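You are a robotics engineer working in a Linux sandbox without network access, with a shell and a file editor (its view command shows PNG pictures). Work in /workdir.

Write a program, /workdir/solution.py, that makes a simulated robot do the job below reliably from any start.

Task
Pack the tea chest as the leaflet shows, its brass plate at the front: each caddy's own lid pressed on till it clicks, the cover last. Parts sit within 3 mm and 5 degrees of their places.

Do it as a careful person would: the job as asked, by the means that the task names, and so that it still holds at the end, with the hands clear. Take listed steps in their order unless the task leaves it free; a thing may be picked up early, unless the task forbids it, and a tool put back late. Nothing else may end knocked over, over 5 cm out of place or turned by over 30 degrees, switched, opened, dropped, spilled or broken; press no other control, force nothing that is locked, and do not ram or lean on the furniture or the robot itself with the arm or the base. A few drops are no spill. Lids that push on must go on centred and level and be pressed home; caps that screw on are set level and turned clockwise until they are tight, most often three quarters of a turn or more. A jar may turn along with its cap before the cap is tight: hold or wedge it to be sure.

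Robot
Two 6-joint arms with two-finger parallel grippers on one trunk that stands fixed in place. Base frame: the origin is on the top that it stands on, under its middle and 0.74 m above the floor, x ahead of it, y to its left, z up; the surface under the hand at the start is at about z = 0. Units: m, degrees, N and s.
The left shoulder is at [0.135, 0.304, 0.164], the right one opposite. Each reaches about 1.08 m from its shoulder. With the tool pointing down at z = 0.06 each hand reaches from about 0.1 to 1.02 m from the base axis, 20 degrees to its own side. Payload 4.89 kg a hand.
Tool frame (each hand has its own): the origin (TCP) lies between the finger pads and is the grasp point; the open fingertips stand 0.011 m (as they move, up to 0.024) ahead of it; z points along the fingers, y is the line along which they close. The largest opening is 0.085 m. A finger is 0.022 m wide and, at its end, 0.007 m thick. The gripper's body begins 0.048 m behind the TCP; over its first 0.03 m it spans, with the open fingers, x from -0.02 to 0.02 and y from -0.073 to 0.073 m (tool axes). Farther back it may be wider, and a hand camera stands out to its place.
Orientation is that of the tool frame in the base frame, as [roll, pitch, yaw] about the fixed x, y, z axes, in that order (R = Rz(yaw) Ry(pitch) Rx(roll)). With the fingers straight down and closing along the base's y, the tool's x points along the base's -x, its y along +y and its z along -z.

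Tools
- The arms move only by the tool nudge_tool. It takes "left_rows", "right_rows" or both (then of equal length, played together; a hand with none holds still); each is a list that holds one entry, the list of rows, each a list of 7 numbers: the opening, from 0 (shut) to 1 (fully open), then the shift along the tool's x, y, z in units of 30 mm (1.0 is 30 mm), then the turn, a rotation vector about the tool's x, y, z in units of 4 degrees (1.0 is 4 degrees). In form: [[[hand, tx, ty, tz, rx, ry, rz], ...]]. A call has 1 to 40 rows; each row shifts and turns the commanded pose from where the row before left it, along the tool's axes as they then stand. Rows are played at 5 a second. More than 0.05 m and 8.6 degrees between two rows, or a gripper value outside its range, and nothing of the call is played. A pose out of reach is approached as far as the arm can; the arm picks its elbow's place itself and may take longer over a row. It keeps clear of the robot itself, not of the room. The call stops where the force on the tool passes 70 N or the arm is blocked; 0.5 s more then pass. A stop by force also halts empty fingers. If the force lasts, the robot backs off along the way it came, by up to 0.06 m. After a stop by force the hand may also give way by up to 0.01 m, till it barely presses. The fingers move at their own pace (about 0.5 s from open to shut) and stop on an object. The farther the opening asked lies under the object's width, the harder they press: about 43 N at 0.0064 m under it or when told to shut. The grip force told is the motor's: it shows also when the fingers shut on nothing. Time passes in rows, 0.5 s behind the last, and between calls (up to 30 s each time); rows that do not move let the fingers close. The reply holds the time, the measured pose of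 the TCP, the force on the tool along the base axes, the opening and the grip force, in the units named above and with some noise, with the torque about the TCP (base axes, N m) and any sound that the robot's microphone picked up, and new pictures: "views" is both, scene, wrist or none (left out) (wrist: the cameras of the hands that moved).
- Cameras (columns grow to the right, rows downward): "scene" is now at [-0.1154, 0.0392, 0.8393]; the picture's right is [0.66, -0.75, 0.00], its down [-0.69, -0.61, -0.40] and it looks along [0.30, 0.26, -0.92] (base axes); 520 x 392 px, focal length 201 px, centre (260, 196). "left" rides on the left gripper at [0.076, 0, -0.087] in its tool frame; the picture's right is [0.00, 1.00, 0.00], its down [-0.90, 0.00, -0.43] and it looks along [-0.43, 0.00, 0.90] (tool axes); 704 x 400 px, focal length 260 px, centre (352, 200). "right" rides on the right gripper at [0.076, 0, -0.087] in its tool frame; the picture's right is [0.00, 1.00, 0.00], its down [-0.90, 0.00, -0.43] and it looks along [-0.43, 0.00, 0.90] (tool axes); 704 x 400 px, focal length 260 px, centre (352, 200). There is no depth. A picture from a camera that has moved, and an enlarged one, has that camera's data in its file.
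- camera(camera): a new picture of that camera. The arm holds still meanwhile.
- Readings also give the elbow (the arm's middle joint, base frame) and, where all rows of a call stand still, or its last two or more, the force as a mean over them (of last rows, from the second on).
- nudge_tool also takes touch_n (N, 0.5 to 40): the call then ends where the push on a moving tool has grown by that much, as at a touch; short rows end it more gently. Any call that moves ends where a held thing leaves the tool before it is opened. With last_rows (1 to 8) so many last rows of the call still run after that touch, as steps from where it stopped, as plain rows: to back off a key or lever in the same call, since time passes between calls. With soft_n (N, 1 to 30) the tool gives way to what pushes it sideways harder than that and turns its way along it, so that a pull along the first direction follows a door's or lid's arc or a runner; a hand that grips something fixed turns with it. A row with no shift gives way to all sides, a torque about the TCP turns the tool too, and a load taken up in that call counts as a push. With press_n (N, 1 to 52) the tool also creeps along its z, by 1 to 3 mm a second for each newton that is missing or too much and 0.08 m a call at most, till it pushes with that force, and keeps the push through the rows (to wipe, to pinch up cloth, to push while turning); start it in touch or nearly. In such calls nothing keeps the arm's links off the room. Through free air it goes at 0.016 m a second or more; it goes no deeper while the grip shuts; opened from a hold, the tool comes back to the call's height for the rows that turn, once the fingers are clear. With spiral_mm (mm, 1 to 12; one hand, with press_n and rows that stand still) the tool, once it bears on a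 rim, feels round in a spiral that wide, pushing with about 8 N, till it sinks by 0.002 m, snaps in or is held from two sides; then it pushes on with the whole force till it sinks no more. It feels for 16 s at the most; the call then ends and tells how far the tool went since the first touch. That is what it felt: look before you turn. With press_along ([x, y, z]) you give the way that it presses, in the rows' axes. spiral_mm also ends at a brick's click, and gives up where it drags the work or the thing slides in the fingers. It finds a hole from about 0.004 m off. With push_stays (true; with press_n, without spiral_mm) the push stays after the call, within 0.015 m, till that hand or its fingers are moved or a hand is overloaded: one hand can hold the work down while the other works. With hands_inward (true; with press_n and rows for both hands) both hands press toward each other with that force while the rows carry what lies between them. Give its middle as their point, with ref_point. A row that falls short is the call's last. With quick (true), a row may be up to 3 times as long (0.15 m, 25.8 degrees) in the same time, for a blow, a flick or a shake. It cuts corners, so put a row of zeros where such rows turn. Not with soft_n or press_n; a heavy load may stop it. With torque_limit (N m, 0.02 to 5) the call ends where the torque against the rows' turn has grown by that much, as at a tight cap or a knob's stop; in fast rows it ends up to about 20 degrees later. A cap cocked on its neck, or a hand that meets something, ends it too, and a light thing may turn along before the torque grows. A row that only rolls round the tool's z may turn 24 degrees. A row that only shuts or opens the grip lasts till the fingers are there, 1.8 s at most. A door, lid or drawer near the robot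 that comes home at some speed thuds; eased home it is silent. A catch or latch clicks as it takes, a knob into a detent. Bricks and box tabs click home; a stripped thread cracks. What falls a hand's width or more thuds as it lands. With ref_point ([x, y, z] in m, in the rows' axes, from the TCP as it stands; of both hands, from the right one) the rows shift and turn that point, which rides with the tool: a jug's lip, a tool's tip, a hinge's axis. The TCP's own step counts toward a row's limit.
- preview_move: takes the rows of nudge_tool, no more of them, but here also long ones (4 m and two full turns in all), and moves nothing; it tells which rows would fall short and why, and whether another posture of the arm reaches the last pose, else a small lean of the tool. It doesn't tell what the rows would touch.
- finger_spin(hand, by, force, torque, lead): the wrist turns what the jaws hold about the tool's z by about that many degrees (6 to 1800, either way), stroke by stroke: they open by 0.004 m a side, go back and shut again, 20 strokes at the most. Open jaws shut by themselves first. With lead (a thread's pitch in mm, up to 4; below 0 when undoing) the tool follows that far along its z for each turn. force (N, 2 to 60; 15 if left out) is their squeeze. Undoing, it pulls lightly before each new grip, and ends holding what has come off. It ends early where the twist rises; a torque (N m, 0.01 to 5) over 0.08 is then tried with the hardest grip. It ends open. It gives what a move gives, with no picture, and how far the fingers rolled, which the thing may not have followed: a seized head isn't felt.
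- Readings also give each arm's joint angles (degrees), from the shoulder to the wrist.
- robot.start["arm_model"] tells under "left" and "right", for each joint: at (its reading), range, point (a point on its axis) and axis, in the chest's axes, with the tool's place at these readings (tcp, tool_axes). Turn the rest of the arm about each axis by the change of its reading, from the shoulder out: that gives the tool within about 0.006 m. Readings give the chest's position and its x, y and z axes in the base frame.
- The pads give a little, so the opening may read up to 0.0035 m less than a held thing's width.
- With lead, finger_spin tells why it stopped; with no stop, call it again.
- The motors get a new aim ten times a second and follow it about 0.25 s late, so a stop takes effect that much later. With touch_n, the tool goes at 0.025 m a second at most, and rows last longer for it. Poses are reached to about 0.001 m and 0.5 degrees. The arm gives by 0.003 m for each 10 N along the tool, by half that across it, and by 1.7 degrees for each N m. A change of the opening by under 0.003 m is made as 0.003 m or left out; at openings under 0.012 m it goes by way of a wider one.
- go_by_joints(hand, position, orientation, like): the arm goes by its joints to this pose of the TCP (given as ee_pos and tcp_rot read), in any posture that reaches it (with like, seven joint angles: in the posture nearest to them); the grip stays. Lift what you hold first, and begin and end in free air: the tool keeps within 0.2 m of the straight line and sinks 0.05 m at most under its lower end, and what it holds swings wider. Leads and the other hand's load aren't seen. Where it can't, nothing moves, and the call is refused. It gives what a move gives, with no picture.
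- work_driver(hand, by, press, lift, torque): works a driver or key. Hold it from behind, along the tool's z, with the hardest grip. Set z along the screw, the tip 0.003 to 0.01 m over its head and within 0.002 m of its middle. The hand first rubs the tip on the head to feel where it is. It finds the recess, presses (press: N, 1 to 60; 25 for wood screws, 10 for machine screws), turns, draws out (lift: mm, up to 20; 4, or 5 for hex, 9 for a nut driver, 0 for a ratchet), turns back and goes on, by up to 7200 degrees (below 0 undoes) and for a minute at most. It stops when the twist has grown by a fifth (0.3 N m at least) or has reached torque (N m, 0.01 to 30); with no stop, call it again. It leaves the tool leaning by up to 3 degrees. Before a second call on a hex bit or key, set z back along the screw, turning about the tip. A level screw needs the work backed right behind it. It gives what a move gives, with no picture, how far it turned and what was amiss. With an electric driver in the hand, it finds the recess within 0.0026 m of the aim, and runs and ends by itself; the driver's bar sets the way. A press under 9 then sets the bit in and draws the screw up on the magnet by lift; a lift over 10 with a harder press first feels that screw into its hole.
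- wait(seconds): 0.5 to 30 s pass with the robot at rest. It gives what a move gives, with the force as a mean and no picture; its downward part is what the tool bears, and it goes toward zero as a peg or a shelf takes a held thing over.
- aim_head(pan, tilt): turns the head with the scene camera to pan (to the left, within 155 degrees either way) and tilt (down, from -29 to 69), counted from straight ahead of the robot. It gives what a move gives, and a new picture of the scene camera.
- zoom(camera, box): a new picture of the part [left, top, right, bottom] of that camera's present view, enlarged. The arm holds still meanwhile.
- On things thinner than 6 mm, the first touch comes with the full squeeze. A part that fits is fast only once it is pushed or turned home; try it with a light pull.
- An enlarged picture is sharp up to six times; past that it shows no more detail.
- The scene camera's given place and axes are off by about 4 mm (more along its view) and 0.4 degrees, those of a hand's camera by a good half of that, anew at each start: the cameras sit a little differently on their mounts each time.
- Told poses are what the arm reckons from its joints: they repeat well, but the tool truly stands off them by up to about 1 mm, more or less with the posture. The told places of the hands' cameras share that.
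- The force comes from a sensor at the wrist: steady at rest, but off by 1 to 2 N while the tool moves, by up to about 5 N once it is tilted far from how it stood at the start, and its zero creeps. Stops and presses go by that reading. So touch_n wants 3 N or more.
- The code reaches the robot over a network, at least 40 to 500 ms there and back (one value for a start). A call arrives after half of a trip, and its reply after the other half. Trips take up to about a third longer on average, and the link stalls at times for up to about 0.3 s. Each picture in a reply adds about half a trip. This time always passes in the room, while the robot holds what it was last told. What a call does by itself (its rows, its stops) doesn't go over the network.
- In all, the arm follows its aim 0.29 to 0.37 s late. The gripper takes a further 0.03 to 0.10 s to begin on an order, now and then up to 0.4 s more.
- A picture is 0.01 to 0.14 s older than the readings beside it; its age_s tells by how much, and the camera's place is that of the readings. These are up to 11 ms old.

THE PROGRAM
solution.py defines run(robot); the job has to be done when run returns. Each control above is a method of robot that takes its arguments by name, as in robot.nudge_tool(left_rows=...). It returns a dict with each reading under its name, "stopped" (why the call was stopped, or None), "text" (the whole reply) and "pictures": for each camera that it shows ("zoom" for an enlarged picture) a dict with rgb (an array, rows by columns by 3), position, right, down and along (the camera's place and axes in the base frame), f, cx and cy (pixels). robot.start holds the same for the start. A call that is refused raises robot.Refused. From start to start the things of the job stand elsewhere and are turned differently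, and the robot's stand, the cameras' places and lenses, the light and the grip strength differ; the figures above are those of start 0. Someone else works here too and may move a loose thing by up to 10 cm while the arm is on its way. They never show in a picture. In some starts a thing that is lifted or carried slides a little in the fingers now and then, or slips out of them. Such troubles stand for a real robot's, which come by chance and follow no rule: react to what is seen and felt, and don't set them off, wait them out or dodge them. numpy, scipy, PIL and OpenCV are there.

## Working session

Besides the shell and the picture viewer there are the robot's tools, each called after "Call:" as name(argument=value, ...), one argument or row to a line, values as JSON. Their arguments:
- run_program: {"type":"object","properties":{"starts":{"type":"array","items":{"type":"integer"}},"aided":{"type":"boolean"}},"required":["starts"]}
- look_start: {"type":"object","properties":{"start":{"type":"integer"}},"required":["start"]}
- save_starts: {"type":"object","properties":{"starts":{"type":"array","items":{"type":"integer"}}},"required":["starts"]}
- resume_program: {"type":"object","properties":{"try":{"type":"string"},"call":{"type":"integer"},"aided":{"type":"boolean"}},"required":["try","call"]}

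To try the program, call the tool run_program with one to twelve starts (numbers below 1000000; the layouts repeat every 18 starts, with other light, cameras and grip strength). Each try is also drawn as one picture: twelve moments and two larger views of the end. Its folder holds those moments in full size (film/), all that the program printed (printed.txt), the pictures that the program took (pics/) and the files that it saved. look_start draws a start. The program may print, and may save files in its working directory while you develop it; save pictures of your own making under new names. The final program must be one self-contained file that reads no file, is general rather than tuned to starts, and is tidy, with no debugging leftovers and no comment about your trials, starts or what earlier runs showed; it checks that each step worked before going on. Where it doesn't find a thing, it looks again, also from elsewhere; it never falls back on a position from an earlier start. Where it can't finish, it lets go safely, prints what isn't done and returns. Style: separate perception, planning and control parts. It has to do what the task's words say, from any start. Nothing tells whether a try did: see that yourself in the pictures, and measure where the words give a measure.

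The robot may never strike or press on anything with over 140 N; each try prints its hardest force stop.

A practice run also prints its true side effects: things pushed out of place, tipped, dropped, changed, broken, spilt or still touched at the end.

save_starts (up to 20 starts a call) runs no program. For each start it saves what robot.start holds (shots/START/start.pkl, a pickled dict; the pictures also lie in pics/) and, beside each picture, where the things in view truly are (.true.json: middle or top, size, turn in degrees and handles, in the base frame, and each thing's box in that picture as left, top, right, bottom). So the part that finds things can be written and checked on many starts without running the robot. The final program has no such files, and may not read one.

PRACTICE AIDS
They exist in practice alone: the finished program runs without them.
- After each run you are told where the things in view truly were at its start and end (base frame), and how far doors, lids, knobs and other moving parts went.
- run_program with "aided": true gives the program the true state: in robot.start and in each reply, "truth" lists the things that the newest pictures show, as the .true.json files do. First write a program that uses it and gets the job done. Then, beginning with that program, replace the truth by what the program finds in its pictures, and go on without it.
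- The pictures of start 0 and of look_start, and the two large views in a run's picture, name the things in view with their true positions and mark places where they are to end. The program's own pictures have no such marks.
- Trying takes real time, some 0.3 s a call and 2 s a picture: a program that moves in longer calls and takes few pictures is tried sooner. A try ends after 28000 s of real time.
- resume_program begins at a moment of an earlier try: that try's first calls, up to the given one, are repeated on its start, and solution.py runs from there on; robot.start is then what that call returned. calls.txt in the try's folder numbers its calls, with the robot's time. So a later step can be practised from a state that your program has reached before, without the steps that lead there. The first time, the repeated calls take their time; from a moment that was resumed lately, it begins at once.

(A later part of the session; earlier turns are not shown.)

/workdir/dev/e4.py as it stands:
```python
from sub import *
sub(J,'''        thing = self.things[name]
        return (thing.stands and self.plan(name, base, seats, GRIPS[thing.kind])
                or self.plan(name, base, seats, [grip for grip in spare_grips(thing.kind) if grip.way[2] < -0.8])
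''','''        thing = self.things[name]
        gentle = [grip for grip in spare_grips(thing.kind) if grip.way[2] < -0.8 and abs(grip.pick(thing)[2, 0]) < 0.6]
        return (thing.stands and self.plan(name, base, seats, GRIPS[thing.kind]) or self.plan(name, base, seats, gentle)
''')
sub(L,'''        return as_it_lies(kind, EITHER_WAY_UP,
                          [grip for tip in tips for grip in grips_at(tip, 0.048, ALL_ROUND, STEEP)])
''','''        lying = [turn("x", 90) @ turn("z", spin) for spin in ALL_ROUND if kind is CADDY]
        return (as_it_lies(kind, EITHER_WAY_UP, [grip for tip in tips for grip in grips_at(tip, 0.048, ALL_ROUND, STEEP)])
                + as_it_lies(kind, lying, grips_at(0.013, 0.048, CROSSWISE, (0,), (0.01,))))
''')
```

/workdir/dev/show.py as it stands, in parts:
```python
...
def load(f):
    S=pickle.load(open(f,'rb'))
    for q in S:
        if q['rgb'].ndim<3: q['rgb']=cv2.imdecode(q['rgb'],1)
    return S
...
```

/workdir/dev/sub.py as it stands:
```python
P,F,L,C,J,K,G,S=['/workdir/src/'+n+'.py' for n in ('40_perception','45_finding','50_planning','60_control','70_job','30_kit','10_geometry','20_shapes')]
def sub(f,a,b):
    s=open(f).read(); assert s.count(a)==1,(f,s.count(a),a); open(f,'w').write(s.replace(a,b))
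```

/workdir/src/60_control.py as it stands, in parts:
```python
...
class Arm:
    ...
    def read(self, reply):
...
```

```bash
cd /workdir; cat src/46_fallen.py | cut -c1-200; cat src/30_kit.py | grep -n -i "cover" | cut -c1-200
```

```text
# ---------------------------------------------------------------- perception: things in any attitude

SLANTS = 24     # a picture's edges are sorted by so many directions of their normals


def slant_of(normals):
    """The number of an image direction, which is given as a complex number."""
    return np.rint(np.angle(normals) * SLANTS / (2 * np.pi)).astype(int) % SLANTS


class EdgeMap:
    """The sharp edges in a picture that border on a paint and belong to no known thing."""

    def __init__(self, view, paint, known):
        self.view = view
        slope = view.contrast[0] + 1j * view.contrast[1]
        power, doubled = (np.abs(slope) ** 2).mean(axis=-1), (slope ** 2).mean(axis=-1)
        self.normals = np.exp(0.5j * np.angle(gaussian_filter(doubled, 1)))
        pixels = np.moveaxis(np.indices(power.shape)[::-1], 0, -1)
        across = np.stack([self.normals.real, self.normals.imag], axis=-1)
        crest = power >= np.maximum(*[sample(power, pixels + side * across)[..., 0] for side in (-1, 1)])
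        sharp = power > 1.3 * gaussian_filter(power, 2.5) + 1.5 * FAINT_EDGE ** 2
        straight = np.abs(gaussian_filter(doubled, 2.5)) > 0.6 * gaussian_filter(power, 2.5)
        inward = [np.where(crest & sharp & straight & is_painted(view, sample(view.image, pixels + 2.5 * side * across), paint),
                           slant_of(side * self.normals), np.nan) for side in (-1, 1)]
        explained = self.outlines_of(known)
        self.distances = np.array([
            distance_from((np.abs(wrap(np.array(inward) - slant, SLANTS)) <= 1).any(axis=0)
                          & (distance_from(np.abs(wrap(explained - slant, SLANTS / 2)) <= 2) > 2.5))
            for slant in range(SLANTS)])

    def outlines_of(self, things):
        """The slant of these things' outlines, at the pixels where they run."""
        slants = np.full(self.normals.shape, np.nan)
        for thing in things:
            outline = Outline(self.view, thing, [other for other in things if other is not thing], 0)
            if len(outline.points):
                slants[self.cells(outline.pixels)] = slant_of(outline.normals @ (1, 1j))
        return slants

    def cells(self, pixels):
        """Rows and columns."""
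        return tuple(np.moveaxis(np.clip(np.rint(pixels), 0, self.view.size - 1).astype(int), -1, 0)[::-1])

    def planes(self, points):
        """The normals of the planes through the eye in which the edges seen at these points lie."""
        normals = self.normals[self.cells(self.view.project(points))] * self.on_edge(points)
        along = np.column_stack([-normals.imag, normals.real, 0 * normals.real]) @ self.view.pose[:3, :3].T
        return unit(np.cross(points - self.view.eye, along))

    def on_edge(self, points):
        pixels = self.view.project(points)
        return self.view.holds(pixels) & (self.distances.min(axis=0) <= 1)[self.cells(pixels)]

    def overlap(self, kind, middles, axes, blur):
        """For each of many poses, the share of a kind's outline that lies on edges."""
        camera = self.view.pose
        axes, middles = camera[:3, :3].T @ axes, apply(inv(camera), middles)
        ways, points, directions = outline_table(kind)
        nearest = np.argmin(np.einsum("ni,nij->nj", middles, axes) @ ways.T, axis=1)
        points, directions = [column[nearest] @ axes.transpose(0, 2, 1) for column in (points, directions)]
        rays = (points + middles[:, None]) / (points[..., 2:] + middles[:, None, 2:])
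        normals = (directions - directions[..., 2:] * rays) @ (1j, -1, 0)
        pixels = rays[..., :2] * self.view.f + self.view.centre
        nearness = 1 / (1 + (self.distances[(slant_of(normals), *self.cells(pixels))] / blur) ** 2)
        return np.mean(np.minimum(np.abs(normals), 1) * np.where(self.view.holds(pixels), nearness, 0.25), axis=1)


@lru_cache
def outline_table(kind):
    """Ways toward an eye, and for each some points of the outline, counted from the middle, with
    the direction in which it runs clockwise there."""
    ways, table = unit(np.random.default_rng(0).standard_normal((300, 3))), []
    for eye in kind.middle + 0.3 * ways:
        points, directions, inward, _ = kind.outline(eye)
        sense = np.sign((np.cross(directions, inward) * (points - eye)).sum(axis=1, keepdims=True))
        table.append(np.array([points - kind.middle, sense * directions])[:, np.linspace(0, len(points) - 1, 30).astype(int)])
    return ways, *np.swapaxes(table, 0, 1)


def edges_in_space(maps, spot, radius, chance):
    """Points near a spot, with their directions, where all pictures that frame them agree on an edge."""
    points = chance.uniform((-radius, -radius, 0), (radius, radius, 0.12), (1500000, 3)) + (*spot[:2], 0)
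    for edge_map in maps:
        points = points[edge_map.on_edge(points) | ~edge_map.view.frames(points)]
    points = points[np.sum([edge_map.view.frames(points) for edge_map in maps], axis=0) > 1]
    _, spreads, directions = np.linalg.svd(np.stack([edge_map.planes(points) for edge_map in maps], axis=1))
    agreed = (spreads[:, 1] > 0.1) & (spreads[:, 2:] < 0.1).all(axis=1)
    return points[agreed], directions[agreed, 2]


def clearance_near(spot, known):
    """A quick function that tells how far points lie from the table and the known things."""
    cell, corner, size = 3 * MM, np.r_[spot[:2] - 0.3, -0.018], np.array([200, 200, 50])
    points = corner + cell * np.indices(size).reshape(3, -1).T
    grid = points[:, 2].copy()
    for thing in known:
        near = norm(points - thing.middle, axis=1) < thing.kind.radius + 0.01
        grid[near] = np.minimum(grid[near], distance_to([thing], points[near]))
    return lambda asked: grid[np.ravel_multi_index(np.rint((asked - corner) / cell).astype(int).T, size, "clip").T]


def axes_along(directions, chance):
    """Axes whose x runs along each direction, rolled at random."""
    sideways = unit(np.cross(directions, chance.standard_normal(directions.shape)))
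    return np.stack([directions, sideways, np.cross(directions, sideways)], axis=-1)


def rough_poses(maps, kind, spot, radius, known):
    """Poses near a spot in which a kind rests on something with its outline on edges, the likeliest first."""
    chance = np.random.default_rng(0)
    anchors, bearings = edges_in_space(maps, spot, radius + kind.radius, chance)
    if not len(anchors):
        return
    clearance = clearance_near(spot, known)
    hull = kind.points[::1 + len(kind.points) // 60] - kind.middle

    def scores(middles, axes, blur):
        gaps = clearance(middles[:, None] + hull @ axes.transpose(0, 2, 1)).min(axis=1)
        return (np.mean([edge_map.overlap(kind, middles, axes, blur) for edge_map in maps], axis=0)
                - 20 * np.clip(np.abs(gaps) - 0.003, 0, 0.015))

    points, directions = [column.reshape(-1, 3) for column in outline_table(kind)[1:]]
    there, own = chance.integers(len(anchors), size=80000), chance.integers(len(points), size=80000)
    axes = axes_along(bearings[there], chance) @ axes_along(directions[own], chance).transpose(0, 2, 1)
    middles = anchors[there] - np.einsum("nij,nj->ni", axes, points[own])
    ranked = np.argsort(-scores(middles, axes, 4))[:4000]
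    best = ranked[np.unique(np.rint(middles[ranked] / (7 * MM)), axis=0, return_index=True)[1]]
    best = ranked[np.isin(ranked, best)][:700]
    middles, axes = middles[best], axes[best]
    for width in np.geomspace(4, 0.7, 70):
        shifts, turns = width * MM * chance.standard_normal((2, *middles.shape))
        tried = middles + 0.5 * shifts, Rotation.from_rotvec(0.7 * turns / kind.radius).as_matrix() @ axes
        better = scores(*tried, 1 + width) > scores(middles, axes, 1 + width)
        middles[better], axes[better] = tried[0][better], tried[1][better]
    taken = []
    for index in np.argsort(-scores(middles, axes, 1.7)):
        thing = Thing(kind, pose(middles[index], axes[index]) @ pose(-kind.middle))
        if room(thing, known) > -0.004 and all(distance_to([other], thing.points).max() > 0.006 for other in taken):
            taken.append(thing)
            yield thing


def fit_freely(views, thing, others):
    """The thing fitted to pictures from several sides, free to shift and to turn any way."""
    angle = np.degrees(2 * MM / thing.kind.radius)
    roll, spin = angle * (2 if thing.kind in DIVIDERS else 1), 0 if thing.kind in ROUND else angle
    return fit(views, thing, looseness(1.5, 1.5, 1.5, angle, roll, spin), others, thing.pose @ pose(thing.kind.middle))


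def fit_level(views, thing, others):
    """The thing fitted as lying on one of its sides, or None if it is tilted too far for that."""
    axes = thing.pose[:3, :3]
    if thing.kind in ROUND:
        axes = axes @ turn("z", np.degrees(np.arctan2(axes[2, 1], axes[2, 0])))
    steepest = np.argmax(np.abs(axes[2]))
    if abs(axes[2, steepest]) < 0.95:
        return None
    righting, _ = Rotation.align_vectors([(0, 0, np.sign(axes[2, steepest]))], [axes[:, steepest]])
    guess = thing.at(pose(thing.middle, righting.as_matrix() @ axes) @ pose(-thing.kind.middle))
    foot = guess.points[:, 2].min()
    on_table = foot < 0.003
    guess = guess.at(shifted(guess.pose, dz=-foot * on_table))
    spin = 0 if thing.kind in ROUND and steepest == 2 else np.degrees(1.5 * MM / thing.kind.radius)
    return fit(views, guess, looseness(2, 2, 0 if on_table else 2, yaw=spin), others, pose(guess.middle))


SLOT_SPOTS = {LONG: list(product((-0.029, 0.029), np.arange(0.026, 0.042, 0.003))),
              SHORT: list(product((0,), np.arange(0.004, 0.02, 0.003)))}


def turned_over(thing):
    middle = pose(thing.kind.middle)
    return thing.at(thing.pose @ middle @ pose(axes=turn("y", 180)) @ inv(middle))


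def shows_top(view, thing, others):
    """How plainly a picture shows what marks a thing's top from its foot, from 0 to 1."""
    way = unit(apply(inv(thing.pose), view.eye) - thing.kind.middle)

    def lightness(points):
        return np.sort(np.nan_to_num(tints(view, thing, points, others)[:, 2]))

    if thing.kind in DIVIDERS:
        marks = [[tints(view, thing, [(0.002 * np.sign(way[0]), y + aside, z)], others) for aside in (0, -0.006, 0.006)]
                 for y, z in SLOT_SPOTS[thing.kind]]
        contrasts = [min(norm(slot - left), norm(slot - right)) for slot, left, right in marks
                     if len(slot) and len(left) and len(right)]
        return min(np.sum(contrasts) / len(marks) / 0.08, 1)
    if thing.kind is CADDY and way[2] > 0.4:
        return float(grain(view, thing, 0.058) > 0.055)
    if thing.kind is LID and way[2] < -0.4:
        wall, floor = lightness(ring(0.0205, 0, 48)), lightness(ring(0.006, 0, 12))
        return float(len(floor) > 0 and np.median(floor) - wall[:12].mean() > 0.1)
    return 0.0


def has_paint(views, thing, paint):
    """Whether no other paint explains a caddy's or a lid's tint better, whichever way up it is."""
    seen = np.vstack([tints(view, way, PAINTED_SPOTS[thing.kind]) for view in views for way in (thing, turned_over(thing))])
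    return len(seen) > 0 and tint_misfits(np.median(seen, axis=0), [paint, *PAINTS.values()], 0.5).argmin() == 0


def shows_wood(views, divider, known):
    """Whether a good part of a divider's face is in sight, and looks like its wood on the whole."""
    ys = np.linspace(-0.93, 0.93, 12) * divider.kind.points[:, 1].max()
    faces = apply(divider.pose, list(product((-0.002, 0.002), ys, (0.006, 0.022, 0.038))))
    wooden = [is_painted(view, view.colours(faces), PALE_WOOD)[view.shows(faces, [divider, *known])]
              for view in views if not edge_on(view.eye, divider)]
    return max(map(np.sum, wooden), default=0) > 0.2 * len(faces) and np.concatenate(wooden).mean() > 0.6


def find_anyhow(views, lost, paint, radius, known):
    """A thing near where it was, in whatever attitude, from pictures taken from several sides; or None."""
    maps = [EdgeMap(view, paint, known) for view in views]

    def is_possible(thing):
        distances = distance_to(known, thing.points)
        return (min(distances.min(), thing.points[:, 2].min()) > -0.003 and np.percentile(distances, 70) > 0.0025
                and (thing.kind not in ROUND or has_paint(views, thing, paint))
                and (thing.kind not in DIVIDERS or shows_wood(views, thing, known)))

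    def merit(thing):
        overlaps = [edges.overlap(thing.kind, thing.middle[None], thing.pose[None, :3, :3], 1.7) for edges in maps]
        tells = [shows_top(view, thing, known) - shows_top(view, turned_over(thing), known) for view in views]
        return (thing.support + np.mean(overlaps) + 0.15 * np.mean(tells)
                + 0.06 * thing.lies_level + 0.03 * thing.pose[2, 2])

    guesses = [lost, *islice(rough_poses(maps, lost.kind, lost.middle, radius, known), 12)]
    if lost.kind in TOP_FIGURES:
        guesses += [thing for view in views for thing in find_all(view, lost.kind, known)[:3]
                    if apart(thing.pose, lost.pose) < radius]
    fitted = [fitting(views, way, known) for guess in guesses for way in (guess, turned_over(guess))
              for fitting in (fit_freely, fit_level)]
    best = max(filter(is_possible, filter(None, fitted)), key=merit, default=None)
    return replace(lost, pose=best.pose, support=best.support) if best and merit(best) > 1.0 else None
106:COVER = Kind("cover",
```

```bash
cd /workdir; for r in 051_start118 051_start126 049_start90; do echo == $r; tail -4 runs/$r/log.txt | cut -c1-170; cat runs/$r/printed.txt | cut -c1-150; ls -la --time-style=full-iso runs/$r/.link | tail -3 | cut -c1-140; done; dmesg 2>/dev/null | tail -5; cat /sys/fs/cgroup/memory.max /sys/fs/cgroup/memory.peak /sys/fs/cgroup/memory.events 2>/dev/null
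```

```text
== 051_start118
[394 572s]    preview l (row 6: the arm would meet the robot's body; short by 0.03 m and 3.0 d
[395 572s]    preview l (row 4: the arm would meet the robot's body; short by 0.079 m and 8.0 
[396 572s]    preview l (row 4: the arm would meet the robot's body; short by 0.079 m and 8.0 
[397 572s]    preview l (row 4: the arm would meet the robot's body; short by 0.079 m and 8.0 
DROP blue caddy
blue caddy: induced drop
-rw-r--r-- 1 agent agent   222 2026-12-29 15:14:31.172201770 +0000 call99
-rw-r--r-- 1 agent agent     5 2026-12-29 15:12:13.264711682 +0000 pid
-rw-r--r-- 1 agent agent     0 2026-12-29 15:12:14.405429837 +0000 up
== 051_start126
[450 539s]    preview r (row 7: the arm would meet the robot's body; short by 0.023 m and 3.0 
[451 539s]    preview r (row 7: the arm would meet the robot's body; short by 0.031 m and 4.0 
[452 539s]    preview r (row 7: the arm would meet the robot's body; short by 0.031 m and 4.0 
[453 539s]    preview r (row 7: the arm would meet the robot's body; short by 0.031 m and 4.0 
DROP blue caddy
blue caddy: induced drop
-rw-r--r-- 1 agent agent  1736 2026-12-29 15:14:20.996900907 +0000 call99
-rw-r--r-- 1 agent agent     5 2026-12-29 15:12:13.383265209 +0000 pid
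-rw-r--r-- 1 agent agent     0 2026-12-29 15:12:14.369429835 +0000 up
== 049_start90
[406 691s]    preview r (row 16: the arm would meet the robot's body; short by 0.023 m and 0.0
[407 691s]    preview r (row 6: the arm would meet the robot's body; short by 0.035 m and 10.0
[408 691s]    preview r (row 6: the arm would meet the robot's body; short by 0.035 m and 10.0
[409 691s]    preview r (row 10: the arm would meet the robot's body; short by 0.015 m and 4.0
blue caddy: the right arm stopped: stopped in row 2 (right hand): the held thing left the tool; the commanded pose is now the measured one
-rw-r--r-- 1 agent agent  1548 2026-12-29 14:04:45.283880619 +0000 call99
-rw-r--r-- 1 agent agent     5 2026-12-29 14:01:31.119014722 +0000 pid
-rw-r--r-- 1 agent agent     0 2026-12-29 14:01:31.545227002 +0000 up
```

```bash
cd /workdir; for r in 051_start118 051_start126 049_start90; do echo == $r; n=$(grep -n "DROP blue\|left the tool" runs/$r/log.txt | head -1 | cut -d: -f1); sed -n "$n,\$p" runs/$r/log.txt | grep -v "picture#\|      at" | sed 's/\[[0-9]* [0-9]*s\] *preview \(.\).*would meet\(.\{12\}\).*/  preview \1 \2/' | uniq -c | cut -c1-150 | head -24; ls -lt --time-style=full-iso runs/$r/.link | head -6 | awk '{print $5,$7,$9}' | cut -c1-60; done
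```

```text
== 051_start118
      1 [296 514s] DROP blue caddy 3 of 5
      1 [297 516s] SETBACK install induced drop
      1 [297 516s] mislay blue caddy
      1 [298 518s] install blue caddy
      1 [298 518s] locate blue caddy   
      1 [307 530s]   ANYHOW caddy 0.2 round [207. -15.  30.] s0.80 at [ 82.8 -66.4  23.7] tilt 90 
      1 [316 557s]   ANYHOW caddy 0.05 round [ 83. -66.  24.] s0.75 at [ 83.2 -66.4  23.4] tilt 90 
      1 [316 557s] plan_to_table blue caddy
      1 [319 572s] plan blue caddy   
      1 [319 572s] plan_relay blue caddy  
      6   preview r  the other a
      3   preview l  the robot's
     15   preview r  the other a
      3   preview l  the robot's
      6   preview r  the other a
      3   preview l  the robot's
      3   preview r  the other a
      9   preview l  the robot's
  
5015 16:57:44.009965593 call398
2941 15:38:44.564788760 call397
3026 15:38:43.208434249 call396
2881 15:38:42.146761257 call395
4289 15:38:41.584479829 call394
== 051_start126
      1 [343 492s] DROP blue caddy 3 of 5
      1 [344 493s] SETBACK install induced drop
      1 [344 493s] mislay blue caddy
      1 [345 494s] install blue caddy
      1 [345 494s] locate blue caddy   
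      1 [354 504s]   ANYHOW caddy 0.2 round [137. 302.  30.] s0.78 at [ 39.8 199.7  23. ] tilt 90 
      1 [363 527s]   ANYHOW caddy 0.05 round [ 40. 200.  23.] s0.90 at [ 39.7 200.4  23.5] tilt 90 
      1 [363 527s] plan_to_table blue caddy
      1 [366 539s] plan blue caddy   
      1 [366 539s] plan_relay blue caddy  
      1 [368 539s]    preview l (row 1: joint 1 at its end (1 is at the shoulder); short by 0.034 m an
      1 [370 539s]    preview l (row 2: joint 1 at its end (1 is at the shoulder); short by 0.036 m an
      1 [372 539s]    preview l (row 1: joint 1 at its end (1 is at the shoulder); short by 0.034 m an
      1 [374 539s]    preview l (row 1: joint 1 at its end (1 is at the shoulder); short by 0.034 m an
      1 [376 539s]    preview l (row 2: joint 1 at its end (1 is at the shoulder); short by 0.036 m an
      1 [378 539s]    preview l (row 1: joint 1 at its end (1 is at the shoulder); short by 0.034 m an
      1 [380 539s]    preview l (row 1: joint 1 at its end (1 is at the shoulder); short by 0.034 m an
      1 [382 539s]    preview l (row 2: joint 1 at its end (1 is at the shoulder); short by 0.036 m an
      1 [384 539s]    preview l (row 1: joint 1 at its end (1 is at the shoulder); short by 0.034 m an
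      1 [386 539s]    preview l (row 1: joint 1 at its end (1 is at the shoulder); short by 0.034 m an
      1 [388 539s]    preview l (row 2: joint 1 at its end (1 is at the shoulder); short by 0.036 m an
      1 [390 539s]    preview l (row 1: joint 1 at its end (1 is at the shoulder); short by 0.034 m an
      1 [392 539s]    preview l (row 2: joint 1 at its end (1 is at the shoulder); short by 0.062 m an
      1 [394 539s]    preview l (row 1: joint 1 at its end (1 is at the shoulder); short by 0.031 m an
  
5385 16:42:44.559512790 call454
4811 15:36:59.341500826 call453
4397 15:36:58.810241454 call452
3969 15:36:58.398950211 call451
3441 15:36:57.889500757 call450
== 049_start90
      1 [351 641s]    stopped stopped in row 2 (right hand): the held thing left the tool; the commanded pose is now the measured one heard None gap 0
      1 [351 641s] SETBACK bring_over the right arm stopped: stopped in row 2 (right hand): the held thing left the tool; the commanded pose is now th
      1 [351 641s] SETBACK install the right arm stopped: stopped in row 2 (right hand): the held thing left the tool; the commanded pose is now the m
      1 [351 641s] mislay blue caddy
      1 [352 642s] install blue caddy
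      1 [352 642s] locate blue caddy   
      1 [361 655s]   ANYHOW caddy 0.2 round [102. 234.  30.] s0.85 at [ 76.1 168.5  22.2] tilt 90 
      1 [370 679s]   ANYHOW caddy 0.05 round [ 76. 169.  22.] s0.84 at [ 76.2 168.4  23.2] tilt 90 
      1 [370 679s] plan_to_table blue caddy
      1 [373 691s] plan blue caddy   
      1 [373 691s] plan_relay blue caddy  
      1 [375 691s]    preview l (row 2: joint 1 at its end (1 is at the shoulder); short by 0.031 m an
      1 [377 691s]    preview l (row 1: joint 1 at its end (1 is at the shoulder); short by 0.006 m an
      1 [379 691s]    preview l (row 2: joint 1 at its end (1 is at the shoulder); short by 0.041 m an
      3   preview r  the other a
     27   preview r  the robot's
  
3870 14:50:54.881368668 call410
5150 14:12:57.171251038 call409
2987 14:12:56.553259750 call408
3275 14:12:55.922544287 call407
3828 14:12:55.457259697 call406
```

```bash
cd /workdir; r=051_start120; grep -v "picture#\|      at" runs/$r/log.txt | awk '{n=substr($1,2)+0} n>=170' | sed 's/\[[0-9]* [0-9]*s\] *preview \(.\).*would meet\(.\{12\}\).*/  preview \1 \2/' | uniq -c | grep -v "\] install\|SETBACK install\|fit#\|bring_over\|set_down\|check_seated\|miss_from\|label\|gap\|examine\|grasp\|press_home\|stopped" | cut -c1-150 | head -60; tail -2 runs/$r/log.txt | cut -c1-300
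```

```text
      1 [186 244s] plan green caddy chest  
      1 [187 244s]   -> right pick (329.4,-193.5,73.8 y28.5 t0.0) drop (367.0,92.8,81.9 y29.2 t0.0) w 0.043 open 0.059  righting 0 chest
      1 [193 254s] mislay green caddy
      1 [196 258s] locate green caddy   
      1 [205 267s]   ANYHOW caddy 0.2 round [ 329. -193.   30.] s0.78 at [ 277.4 -184.4   29.8] tilt 0 
      1 [214 288s]   ANYHOW caddy 0.05 round [ 277. -184.   30.] s0.93 at [ 277.3 -184.5   31.1] tilt 0 
      1 [217 301s] plan green caddy chest  
      1 [218 301s]   -> right pick (277.3,-184.4,74.6 y-0.3 t0.0) drop (367.0,92.8,81.9 y-0.8 t0.0) w 0.043 open 0.059  righting 0 chest
      1 [225 312s] DROP green caddy 3 of 5
      1 [226 314s] mislay green caddy
      1 [227 315s] locate green caddy   
      1 [236 324s]   ANYHOW caddy 0.2 round [ 303. -105.   30.] s0.71 at [ 379.7 -243.    24. ] tilt 90 
      1 [245 346s]   ANYHOW caddy 0.05 round [ 380. -243.   24.] s0.87 at [ 381.2 -242.3   24. ] tilt 90 
      1 [245 346s] plan_to_table green caddy
      1 [248 359s] plan green caddy   
      1 [248 359s] plan_relay green caddy  
     36   preview l  the other a
      1 [323 359s]   -> right pick (381.6,-232.3,33.7 y87.8 t0.0) drop (315.0,-0.8,223.0 y112.2 t45.0) w 0.048 open 0.064  righting 0 None
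      1 [323 359s]   -> left pick (303.4,25.2,235.2 y-0.0 t45.0) drop (325.9,38.8,207.4 y-97.3 t70.3) w 0.048 open 0.064  righting 0 None
      1 [323 359s]   -> right pick (321.6,-10.9,215.7 y-107.4 t70.3) drop (374.6,-224.8,41.4 y-0.0 t15.0) w 0.048 open 0.064  righting 0 None
      1 [329 413s] hand_over
      1 [340 434s] hand_over
      1 [366 481s] plan green caddy chest  
      1 [367 481s]   -> right pick (379.1,-224.5,73.8 y18.7 t0.0) drop (367.0,92.8,81.9 y-30.8 t0.0) w 0.043 open 0.059  righting 0 chest
      1 [399 528s] plan red caddy chest  
      1 [400 528s]   -> left pick (151.9,-238.6,73.8 y11.6 t0.0) drop (366.4,34.6,81.8 y44.2 t0.0) w 0.043 open 0.059  righting 0 chest
      1 [407 539s] DROP red caddy 5 of 7
      1 [408 541s] mislay red caddy
      1 [409 542s] locate red caddy   
      1 [418 551s]   ANYHOW caddy 0.2 round [ 259. -102.   30.] s0.81 at [ 174.4 -100.6   22.7] tilt 90 
      1 [427 575s]   ANYHOW caddy 0.05 round [ 174. -101.   23.] s0.85 at [ 174.5 -100.6   24. ] tilt 90 
      1 [427 575s] plan_to_table red caddy
      1 [430 587s] plan red caddy   
      1 [430 587s] plan_relay red caddy  
     60   preview r  the other a
      3   preview l  the robot's
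     21   preview l  the other a
      3   preview r  the robot's
      9   preview l  the other a
      1 [622 889s]   -> right pick (180.2,-108.9,34.5 y-49.4 t5.9) drop (315.0,-1.3,223.6 y112.2 t45.0) w 0.048 open 0.064  righting 0 None
      1 [622 889s]   -> left pick (303.4,25.2,235.2 y-0.0 t45.0) drop (324.6,39.0,207.8 y-95.8 t69.1) w 0.048 open 0.064  righting 0 None
      1 [622 889s]   -> right pick (321.2,-10.6,216.2 y-102.6 t69.1) drop (154.6,-125.0,41.4 y-0.0 t15.0) w 0.048 open 0.064  righting 0 None
      1 [628 941s] hand_over
      1 [639 967s] hand_over
      1 [665 1014s] plan red caddy chest  
      1 [666 1014s]   -> right pick (160.3,-124.9,73.8 y17.5 t0.0) drop (366.4,34.6,81.8 y44.2 t0.0) w 0.043 open 0.059  righting 0 chest
      1 [693 1046s] plan yellow caddy chest  
      1 [694 1046s]   -> right pick (342.4,-121.2,73.8 y42.5 t0.0) drop (365.3,-23.3,81.8 y44.2 t0.0) w 0.043 open 0.059  righting 0 chest
      1 [721 1079s] plan blue caddy chest  
      1 [722 1079s]   -> right pick (183.0,-11.9,73.8 y-20.0 t0.0) drop (309.3,93.6,82.0 y14.2 t0.0) w 0.043 open 0.059  righting 0 chest
      1 [753 1118s] mislay white caddy
      1 [753 1118s] locate white caddy   
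      1 [762 1129s]   ANYHOW caddy 0.2 round [ 310. -307.   30.] s0.76 at [ 311.6 -320.9   29.8] tilt 0 
      1 [771 1152s]   ANYHOW caddy 0.05 round [ 312. -321.   30.] s0.93 at [ 311.5 -320.9   31.5] tilt 0 
      1 [774 1166s] plan white caddy chest  
      1 [775 1166s]   -> right pick (311.6,-320.7,75.0 y34.1 t0.0) drop (308.2,35.7,81.9 y44.2 t0.0) w 0.043 open 0.059  righting 0 chest
      1 [803 1203s] plan black caddy chest  
      1 [804 1203s]   -> right pick (240.6,-126.3,73.8 y3.3 t0.0) drop (307.5,-22.3,81.9 y44.2 t0.0) w 0.043 open 0.059  righting 0 chest
      1 [832 1238s] plan green lid green caddy  
      1 [833 1238s]   -> right pick (431.9,-320.6,23.7 y-0.0 t0.0) drop (367.2,93.6,81.8 y44.2 t0.0) w 0.048 open 0.064  righting 0 green caddy
[1194 1706s] {'preview_move': [429, 416, 0], 'nudge_tool': [131, 287, 983], 'zoom': [146, 73, 0], 'nudge_tool/short': [488, 608, 723]}
[1194 1706s] END ['black caddy', 'black lid', 'blue caddy', 'blue lid', 'cover', 'first short divider', 'green caddy', 'green lid', 'long divider', 'red caddy', 'red lid', 'second short divider', 'white caddy', 'white lid', 'yellow caddy', 'yellow lid'] real 5559 cpu 2416
```

```bash
cd /workdir; cat dev/t_all.py | cut -c1-220; sed -n 60,137p src/30_kit.py | cut -c1-170; grep -l "gentle" dev/e*.py
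```

```text
exec(open('/workdir/dev/t_plan.py').read().split("if __name__")[0])
import os
def world(layout):
    f=f'keep/lay{layout}.pkl'
    if os.path.exists(f): return pickle.load(open(f,'rb'))
    for d in sorted(glob.glob('/workdir/runs/*_start*'),reverse=True):
        if int(d.split('start')[-1])%18!=layout or not os.path.exists(d+'/log.pkl'): continue
        try: L=pickle.load(open(d+'/log.pkl','rb'))
        except Exception: continue
        L=[q['things'] for q in L if isinstance(q,dict) and 'things' in q and len(q['things'])>=18]
        if len(L)<40: continue
        W=dict(L[0])
        for q in L:
            for n,(k,p) in q.items():
                if n in W and k=='caddy' and apart(p,W[n][1])<.005 and abs(p[2,3])<.002: W[n]=(k,p)
        pickle.dump((d,W),open(f,'wb')); return d,W
for lay in eval(sys.argv[1]):
    w=world(lay)
    if not w: print(lay,'none'); continue
    W={n:Thing(KINDS[k],p) for n,(k,p) in w[1].items()}
    j=mk(W,()); out=[]; t0=time.time()
    for part in LEAFLET:
        o=solve(j,part.name)
        out.append(j.arm.side[0] if o==['SEAT'] else f"[{part.name}: {' | '.join(o)} {j.arm.side[0]}]")
    print(lay,os.path.basename(w[0]),'chest',np.round(W['chest'].place[:2],2),''.join(out),round(time.time()-t0),flush=True)

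    def at(self, new_pose):
        return replace(self, pose=new_pose)


def stood(kind, axes):
    """The pose of a thing that is turned so and rests on the level of the origin, its middle right above it."""
    return pose((*-(axes @ kind.middle)[:2], -(kind.points @ axes[2]).min()), axes)


def distance_to(things, points):
    """How far each point lies from the nearest of these things."""
    least = np.full(len(points), np.inf)
    for thing in things:
        own = apply(inv(thing.pose), points)
        least = np.min([least, *(solid.distance(own) for solid in thing.kind.solids)], axis=0)
    return least


def room(mover, obstacles, enough=0.02):
    """The least distance between a thing and the obstacles, counted up to what is enough."""
    least, points = enough, mover.points
    for obstacle in obstacles:
        near = points[norm(points - obstacle.middle, axis=1) < obstacle.kind.radius + least]
        if len(near):
            least = min(least, distance_to([obstacle], near).min())
    return least


CHEST = Kind("chest",
             frame((56, 85), (66, 95), (0, 34)) + frame((56.2, 85.2), (59.8, 88.8), (34, 42), 1)
             + [Block((-66, 66), (-95, 95), (0, 8))],
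             [Block((-66, 66), (-95, 95), (0, 34), -1)])
PLATE = Kind("brass plate", [Block((-67, -66), (-24, 24), (10, 24))])       # in the chest's axes
RACK = Kind("rack",
            [Block((-58, 58), (-45, 45), (0, 4), -1)]
            + [Block((x - 3, x + 3), (-45, 45), (4, 18)) for x in (-45.5, -34.5, -5.5, 5.5, 34.5, 45.5)])
LONG = Kind("long divider", [Block((-2, 2), (-84.5, 84.5), (0, 44), 0)],
            [Block((-2, 2), (y - 2.3, y + 2.3), (44, 44), 0) for y in (-29, 29)])
SHORT = Kind("short divider", [Block((-2, 2), (-55.5, 55.5), (0, 44), 0)])
RACK_SLOTS = (-0.04, 0.0, 0.04)
FULL_RACK = Kind("rack with dividers",
                 RACK.solids + [Block((x / MM - 2, x / MM + 2), (-55.5, 55.5), (4, 48), 0) for x in RACK_SLOTS])
CADDY = Kind("caddy", [Drum(24, (0.5, 50), 0), Drum(21.5, (50, 60))],
             [Drum(21.5, (50, 50), 0), Drum(20.8, (60, 60), 0)])
LID = Kind("lid", [Drum(24, (0, 14.5), 0)])
COVER = Kind("cover",
             frame((61, 90), (66, 95), (0, 51)) + frame((50, 79), (66, 95), (47, 51))
             + [Drum(10.6, (60, 72.5), 0)],
             [Block((-66, 66), (-95, 95), (0, 51), -1)] + frame((50, 79), (66, 95), (51, 51), 0))
ROUND, DIVIDERS = (CADDY, LID), (LONG, SHORT)


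def fingertip_reach(gap):
    """How far the fingertips stand ahead of the TCP at an opening."""
    return np.sqrt(0.057 ** 2 - (gap / 2 - 0.005) ** 2) - 0.033


@lru_cache
def hand_kind(gap):
    """The gripper and its camera in the tool's axes, at an opening."""
    inner, tip = gap / 2 / MM, fingertip_reach(gap) / MM
    solids = [Block((-38, 38), (-45, 45), (-150, -60)), Block((-20, 20), (-45, 45), (-78, -48)),
              Block((38, 100), (-25, 25), (-125, -97))]
    for s in (-1, 1):
        solids += [Block((-11, 11), (s * inner, s * (inner + 7.5)), (tip - 38, tip)),
                   Block((-7.5, 7.5), (s * inner, s * (inner + 13.5)), (tip - 38, tip - 4)),
                   Block((-14, 14), (s * inner, s * (inner + 30)), (tip - 58, tip - 38)),
                   Block((-20, 20), (s * min(inner, 20), s * 73), (-78, tip - 58))]
    return Kind("hand", solids)


def hand_at(tool_pose, gap):
    return Thing(hand_kind(round(float(gap), 3)), tool_pose)


FOOT = Kind("arm's foot", [Drum(76, (0, 235))])
SHOULDER = Kind("shoulder", [Drum(75, (0, 210))])       # lies level, and swings round the foot
dev/e4.py
```

```bash
cd /workdir; sed -n 1,58p src/30_kit.py | cut -c1-170; sed -n 48,72p src/10_geometry.py | cut -c1-170; grep -n "def room" -A14 src/*.py | cut -c1-170 | head -0; python3 - <<'E'
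import re
s=open('/workdir/dev/runs.py').read(); print(s[:1200])
E
```

```text
# ---------------------------------------------------------------- the kit and the hand

@dataclass(frozen=True, eq=False)
class Kind:
    """A sort of thing: the solids it is made of, and further shapes that only give outlines."""
    name: str
    solids: list
    marks: list = field(default_factory=list)

    @cached_property
    def points(self):
        return np.vstack([solid.wireframe() for solid in self.solids])

    @cached_property
    def middle(self):
        return (self.points.min(axis=0) + self.points.max(axis=0)) / 2

    @cached_property
    def radius(self):
        return norm(self.points - self.middle, axis=1).max()

    def outline(self, eye):
        """The outline that an eye sees: points, its direction there, the way inward, and its shade."""
        pieces = [(*piece, np.full(len(piece[0]), shape.shade))
                  for shape in self.solids + self.marks if shape.shade is not None
                  for piece in shape.outline(eye)]
        columns = [np.concatenate(column) for column in zip(*pieces)]
        hidden = np.any([solid.hides(eye, columns[0]) for solid in self.solids], axis=0)
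        return [column[~hidden] for column in columns]


@dataclass(eq=False)
class Thing:
    kind: Kind
    pose: np.ndarray
    support: float = 0.0            # the share of its outline that a picture bore out
    misfits: np.ndarray = None      # how badly each paint has explained its looks so far

    @property
    def place(self):
        return self.pose[:3, 3]

    @property
    def middle(self):
        return apply(self.pose, self.kind.middle)

    @property
    def points(self):
        return apply(self.pose, self.kind.points)

    @property
    def lies_level(self):
        return np.abs(self.pose[2, :3]).max() > 0.99999

    @property
    def stands(self):
    return Rotation.from_matrix(axes).as_rotvec()


def wrap(degrees, period=360.0):
    return (degrees + period / 2) % period - period / 2


def yaw_of(T):
    """The turn of a thing or a hand about the vertical, read off its y axis."""
    return float(np.degrees(np.arctan2(-T[0, 1], T[1, 1])))


def tilt_of(T):
    """The angle between a thing's z axis and the vertical."""
    return float(np.degrees(np.arccos(np.clip(T[2, 2], -1, 1))))


def apart(A, B):
    """Level distance between two poses."""
    return float(np.linalg.norm(A[:2, 3] - B[:2, 3]))


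def unit(v):
    v = np.asarray(v, float)
    return v / np.maximum(np.linalg.norm(v, axis=-1, keepdims=True), 1e-12)
from core import *
KINDS={k.name:k for k in (CHEST,PLATE,RACK,FULL_RACK,LONG,SHORT,CADDY,LID,COVER)}
_C={}
def runlog(run):
    if run not in _C:
        d=glob.glob(f'/workdir/runs/{run}')[0]
        L=pickle.load(open(d+'/log.pkl','rb')); P=sorted(glob.glob(d+'/pics/*_zoom.png'),key=lambda p:int(p.split('/')[-1].split('_')[0]))
        for q,p in zip(L,P): q['file']=p
        _C[run]=L
    return _C[run]
def rview(q):
    rgb=(cv2.imdecode(q['jpg'],1) if q.get('jpg') is not None else cv2.imread(q['file']))[...,::-1].copy(); T=q['told']
    pic=dict(rgb=rgb,position=T[:3,3],right=T[:3,0],down=T[:3,1],along=T[:3,2],f=q['f'],cx=q['centre'][0]+.5,cy=q['centre'][1]+.5)
    v=View(pic,hand_at(q['tcp'],q['gap']),np.zeros(6) if q['err'] is None else q['err']); v.rgb=rgb
    return v
def rthings(q): return {n:Thing(KINDS[k],p) for n,(k,p) in q['things'].items() if k in KINDS}
def show(items,cols=3,scale=0.8):
    sheet([rview(runlog(r)[i]).rgb for r,i in items],'/workdir/pics/a.png',cols,scale,[f"{r} #{i}" for r,i in items])
```

```bash
cd /workdir; sed -n '1,/if __name__/p' dev/t_plan.py | cut -c1-220; grep -n -B3 -A3 "gentle" dev/e4.py | cut -c1-220 | head -30; python3 - <<'E'
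import pickle
s=pickle.load(open('/workdir/shots/0/start.pkl','rb'))
import numpy as np
np.set_printoptions(precision=3,suppress=True)
m=s['arm_model']['left']
print(type(m), m if not isinstance(m,dict) else {k:v for k,v in m.items()})
E
```

```text
import sys,glob,time,pickle
for f in sorted(glob.glob('/workdir/src/*.py')): exec(compile(open(f).read(),f,'exec'))
np.set_printoptions(precision=2,suppress=True,linewidth=170)
KINDS={k.name:k for k in (CHEST,PLATE,RACK,FULL_RACK,LONG,SHORT,CADDY,LID,COVER)}
class R:
    Refused=KeyError
    start={f'{s}_{k}':v for s,y in (('left',.3),('right',-.3)) for k,v in dict(ee_pos=[.5,y,.3],tcp_rot=[180,0,180],finger_gap=.085,wrist_force=[0,0,0],wrist_torque=[0,0,0],**{'joint angles':[0]*7}).items()}
class V:
    def frames(s,p): return np.ones(1,bool)
Arm.can_follow=lambda s,l:True
Job.calibrate=lambda s,a:None
def _take(s,arm,*p): s.other(arm).station=max(s.other(arm).station,s.other(arm).reach.station_clear_of(p)); arm.station=0; s.arm=arm
Job.take=_take; Job.examine=lambda s,n:s.labels_read.add(n); Job.survey=lambda s,*a:[V()]
def is_bare(*a): return True
def mk(W,packed):
    j=Job(R()); j.things=dict(W); j.note('chest',j.things['chest']); j.packed=set(packed); return j
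def lean(T): return f"{np.degrees(np.arcsin(np.clip(T[2,0],-1,1))):.0f}/{np.degrees(np.arcsin(np.clip(T[2,1],-1,1))):.0f}y{yaw_of(T):.0f}"
def solve(j,name,most=7):
    part=next(p for p in LEAFLET if p.name==name); out=[]
    for _ in range(most):
        if j.things[name].stands: j.labels_read.add(name)
        m=next(filter(None,j.options(part)),None)
        if not m: out.append('STUCK drags %d'%sum(len(list(j.chooser(a,name,[j.things[name].middle]).nudges(j.things[name],(.015,.03,.045)))) for a in j.arms_for(j.things[name].middle))); break
        txt=''
        while True:
            txt+=f"{m.arm.side[0]}:w{m.carry.grip.width*1000:.0f}{'g'*m.carry.grip.grounded}{'R%.0f'%tilt_of(m.carry.grip.righting) if m.carry.grip.rights else ''} {lean(m.carry.pick)}>{lean(m.carry.drop)} "
            if not m.onward: break
            m=m.onward
        g=j.pose_of(m.base)@m.seat; j.note(m.name,j.things[m.name].at(g))
        if m.base not in (None,'rack'): out.append('SEAT'); j.packed.add(name); break
        out.append(f"{'' if m.name==name else m.name+'>'}{m.base or 'tab'} "+txt)
    return out
if __name__=='__main__':
3-        return (thing.stands and self.plan(name, base, seats, GRIPS[thing.kind])
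4-                or self.plan(name, base, seats, [grip for grip in spare_grips(thing.kind) if grip.way[2] < -0.8])
5-''','''        thing = self.things[name]
6:        gentle = [grip for grip in spare_grips(thing.kind) if grip.way[2] < -0.8 and abs(grip.pick(thing)[2, 0]) < 0.6]
7:        return (thing.stands and self.plan(name, base, seats, GRIPS[thing.kind]) or self.plan(name, base, seats, gentle)
8-''')
9-sub(L,'''        return as_it_lies(kind, EITHER_WAY_UP,
10-                          [grip for tip in tips for grip in grips_at(tip, 0.048, ALL_ROUND, STEEP)])
<class 'dict'> {'at': [-32.78, -1.08, 0.0, 101.76, 100.66, 89.95, -32.82], 'range': [[-170.0, 170.0], [-95.0, 112.0], [0.0, 0.0], [2.0, 164.0], [-66.0, 273.0], [-170.0, 170.0], [-175.0, 175.0]], 'point': [[0.06, 0.42, 0.0], [0.1347, 0.304, 0.0], [0.1347, 0.304, 0.0], [0.0571, 0.4098, 0.425], [0.381, 0.6184, 0.3523], [0.4497, 0.5116, 0.3523], [0.5338, 0.5656, 0.2523]], 'axis': [[0.0, 0.0, -1.0], [-0.5414, 0.8408, 0.0], [0.0, 0.0, 0.0], [-0.5414, 0.8408, 0.0], [0.5414, -0.8408, 0.0], [0.8408, 0.5414, -0.0004], [-0.0001, 0.0009, 1.0]], 'slides': [False, False, False, False, False, False, False], 'tcp': [0.5338, 0.5655, 0.1102], 'tool_axes': [[-1.0, 0.0007, -0.0001], [0.0007, 1.0, -0.0009], [0.0001, -0.0009, -1.0]]}
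```

```bash
cd /workdir; sed -n '/if __name__/,$p' dev/t_plan.py | cut -c1-240; ls keep dev | tr '\n' ' ' | cut -c1-1500
```

```text
if __name__=='__main__':
    RES={**pickle.load(open('keep/r1.pkl','rb')),**pickle.load(open('keep/r2.pkl','rb'))}
    for n in eval(sys.argv[1]):
        if n not in RES: continue
        name,p,W,packed=RES[n]; W={k:Thing(KINDS[a],b) for k,(a,b) in W.items()}
        part=next(q for q in LEAFLET if q.name==name); W[name]=Thing(part.kind,p)
        if part.kind is LID: c=name.replace('lid','caddy'); W[c]=Thing(CADDY,W['chest'].pose@at_height(part.seat,FLOOR)); packed={*packed,c}
        t0=time.time(); print(n,name[:8],f"t{tilt_of(p):.0f} z{W[name].middle[2]*1000:.0f}",' | '.join(solve(j:=mk(W,packed),name)+(solve(j,'second short divider') if name[0]=='f' and 'second short divider' in W and not j.things['second sho
dev: backup base0.py build.sh caddies.pkl cal.pkl col.pkl collect.py core.py core0.py data.py drops.py e1.py e10.py e11.py e12.py e13.py e14.py e15.py e16.py e2.py e3.py e4.py e5.py e6.py e7.py e8.py e9.py fall.py found.pkl hook.py hook_collect.py hook_cover.py hook_cover2.py hook_drop.py hook_insert.py ik.py keep lg.sh meas_chest.py mk.sh mkdrop.sh p5.pkl probes.py run_collect.py run_hand.py run_lid.py run_phys.py runloc.sh runs.py show.py sub.py t.py t7.py t_all.py t_any.py t_bare.py t_box.py t_cal.py t_cal2.py t_cal3.py t_census.py t_col.py t_cov2.py t_cover.py t_dims.py t_drift.py t_feat.py t_find.py t_held2.py t_lab0.py t_loc.py t_loc2.py t_loc3.py t_neg.py t_paint.py t_plan.py t_plan2.py t_plate2.py t_push.py t_refit.py t_replay.py t_slide.py t_swing.py t_tea.py t_tint.py t_wood.py t_x.py t_yaw.py tr.py ls: cannot access 'keep': No such file or directory
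```

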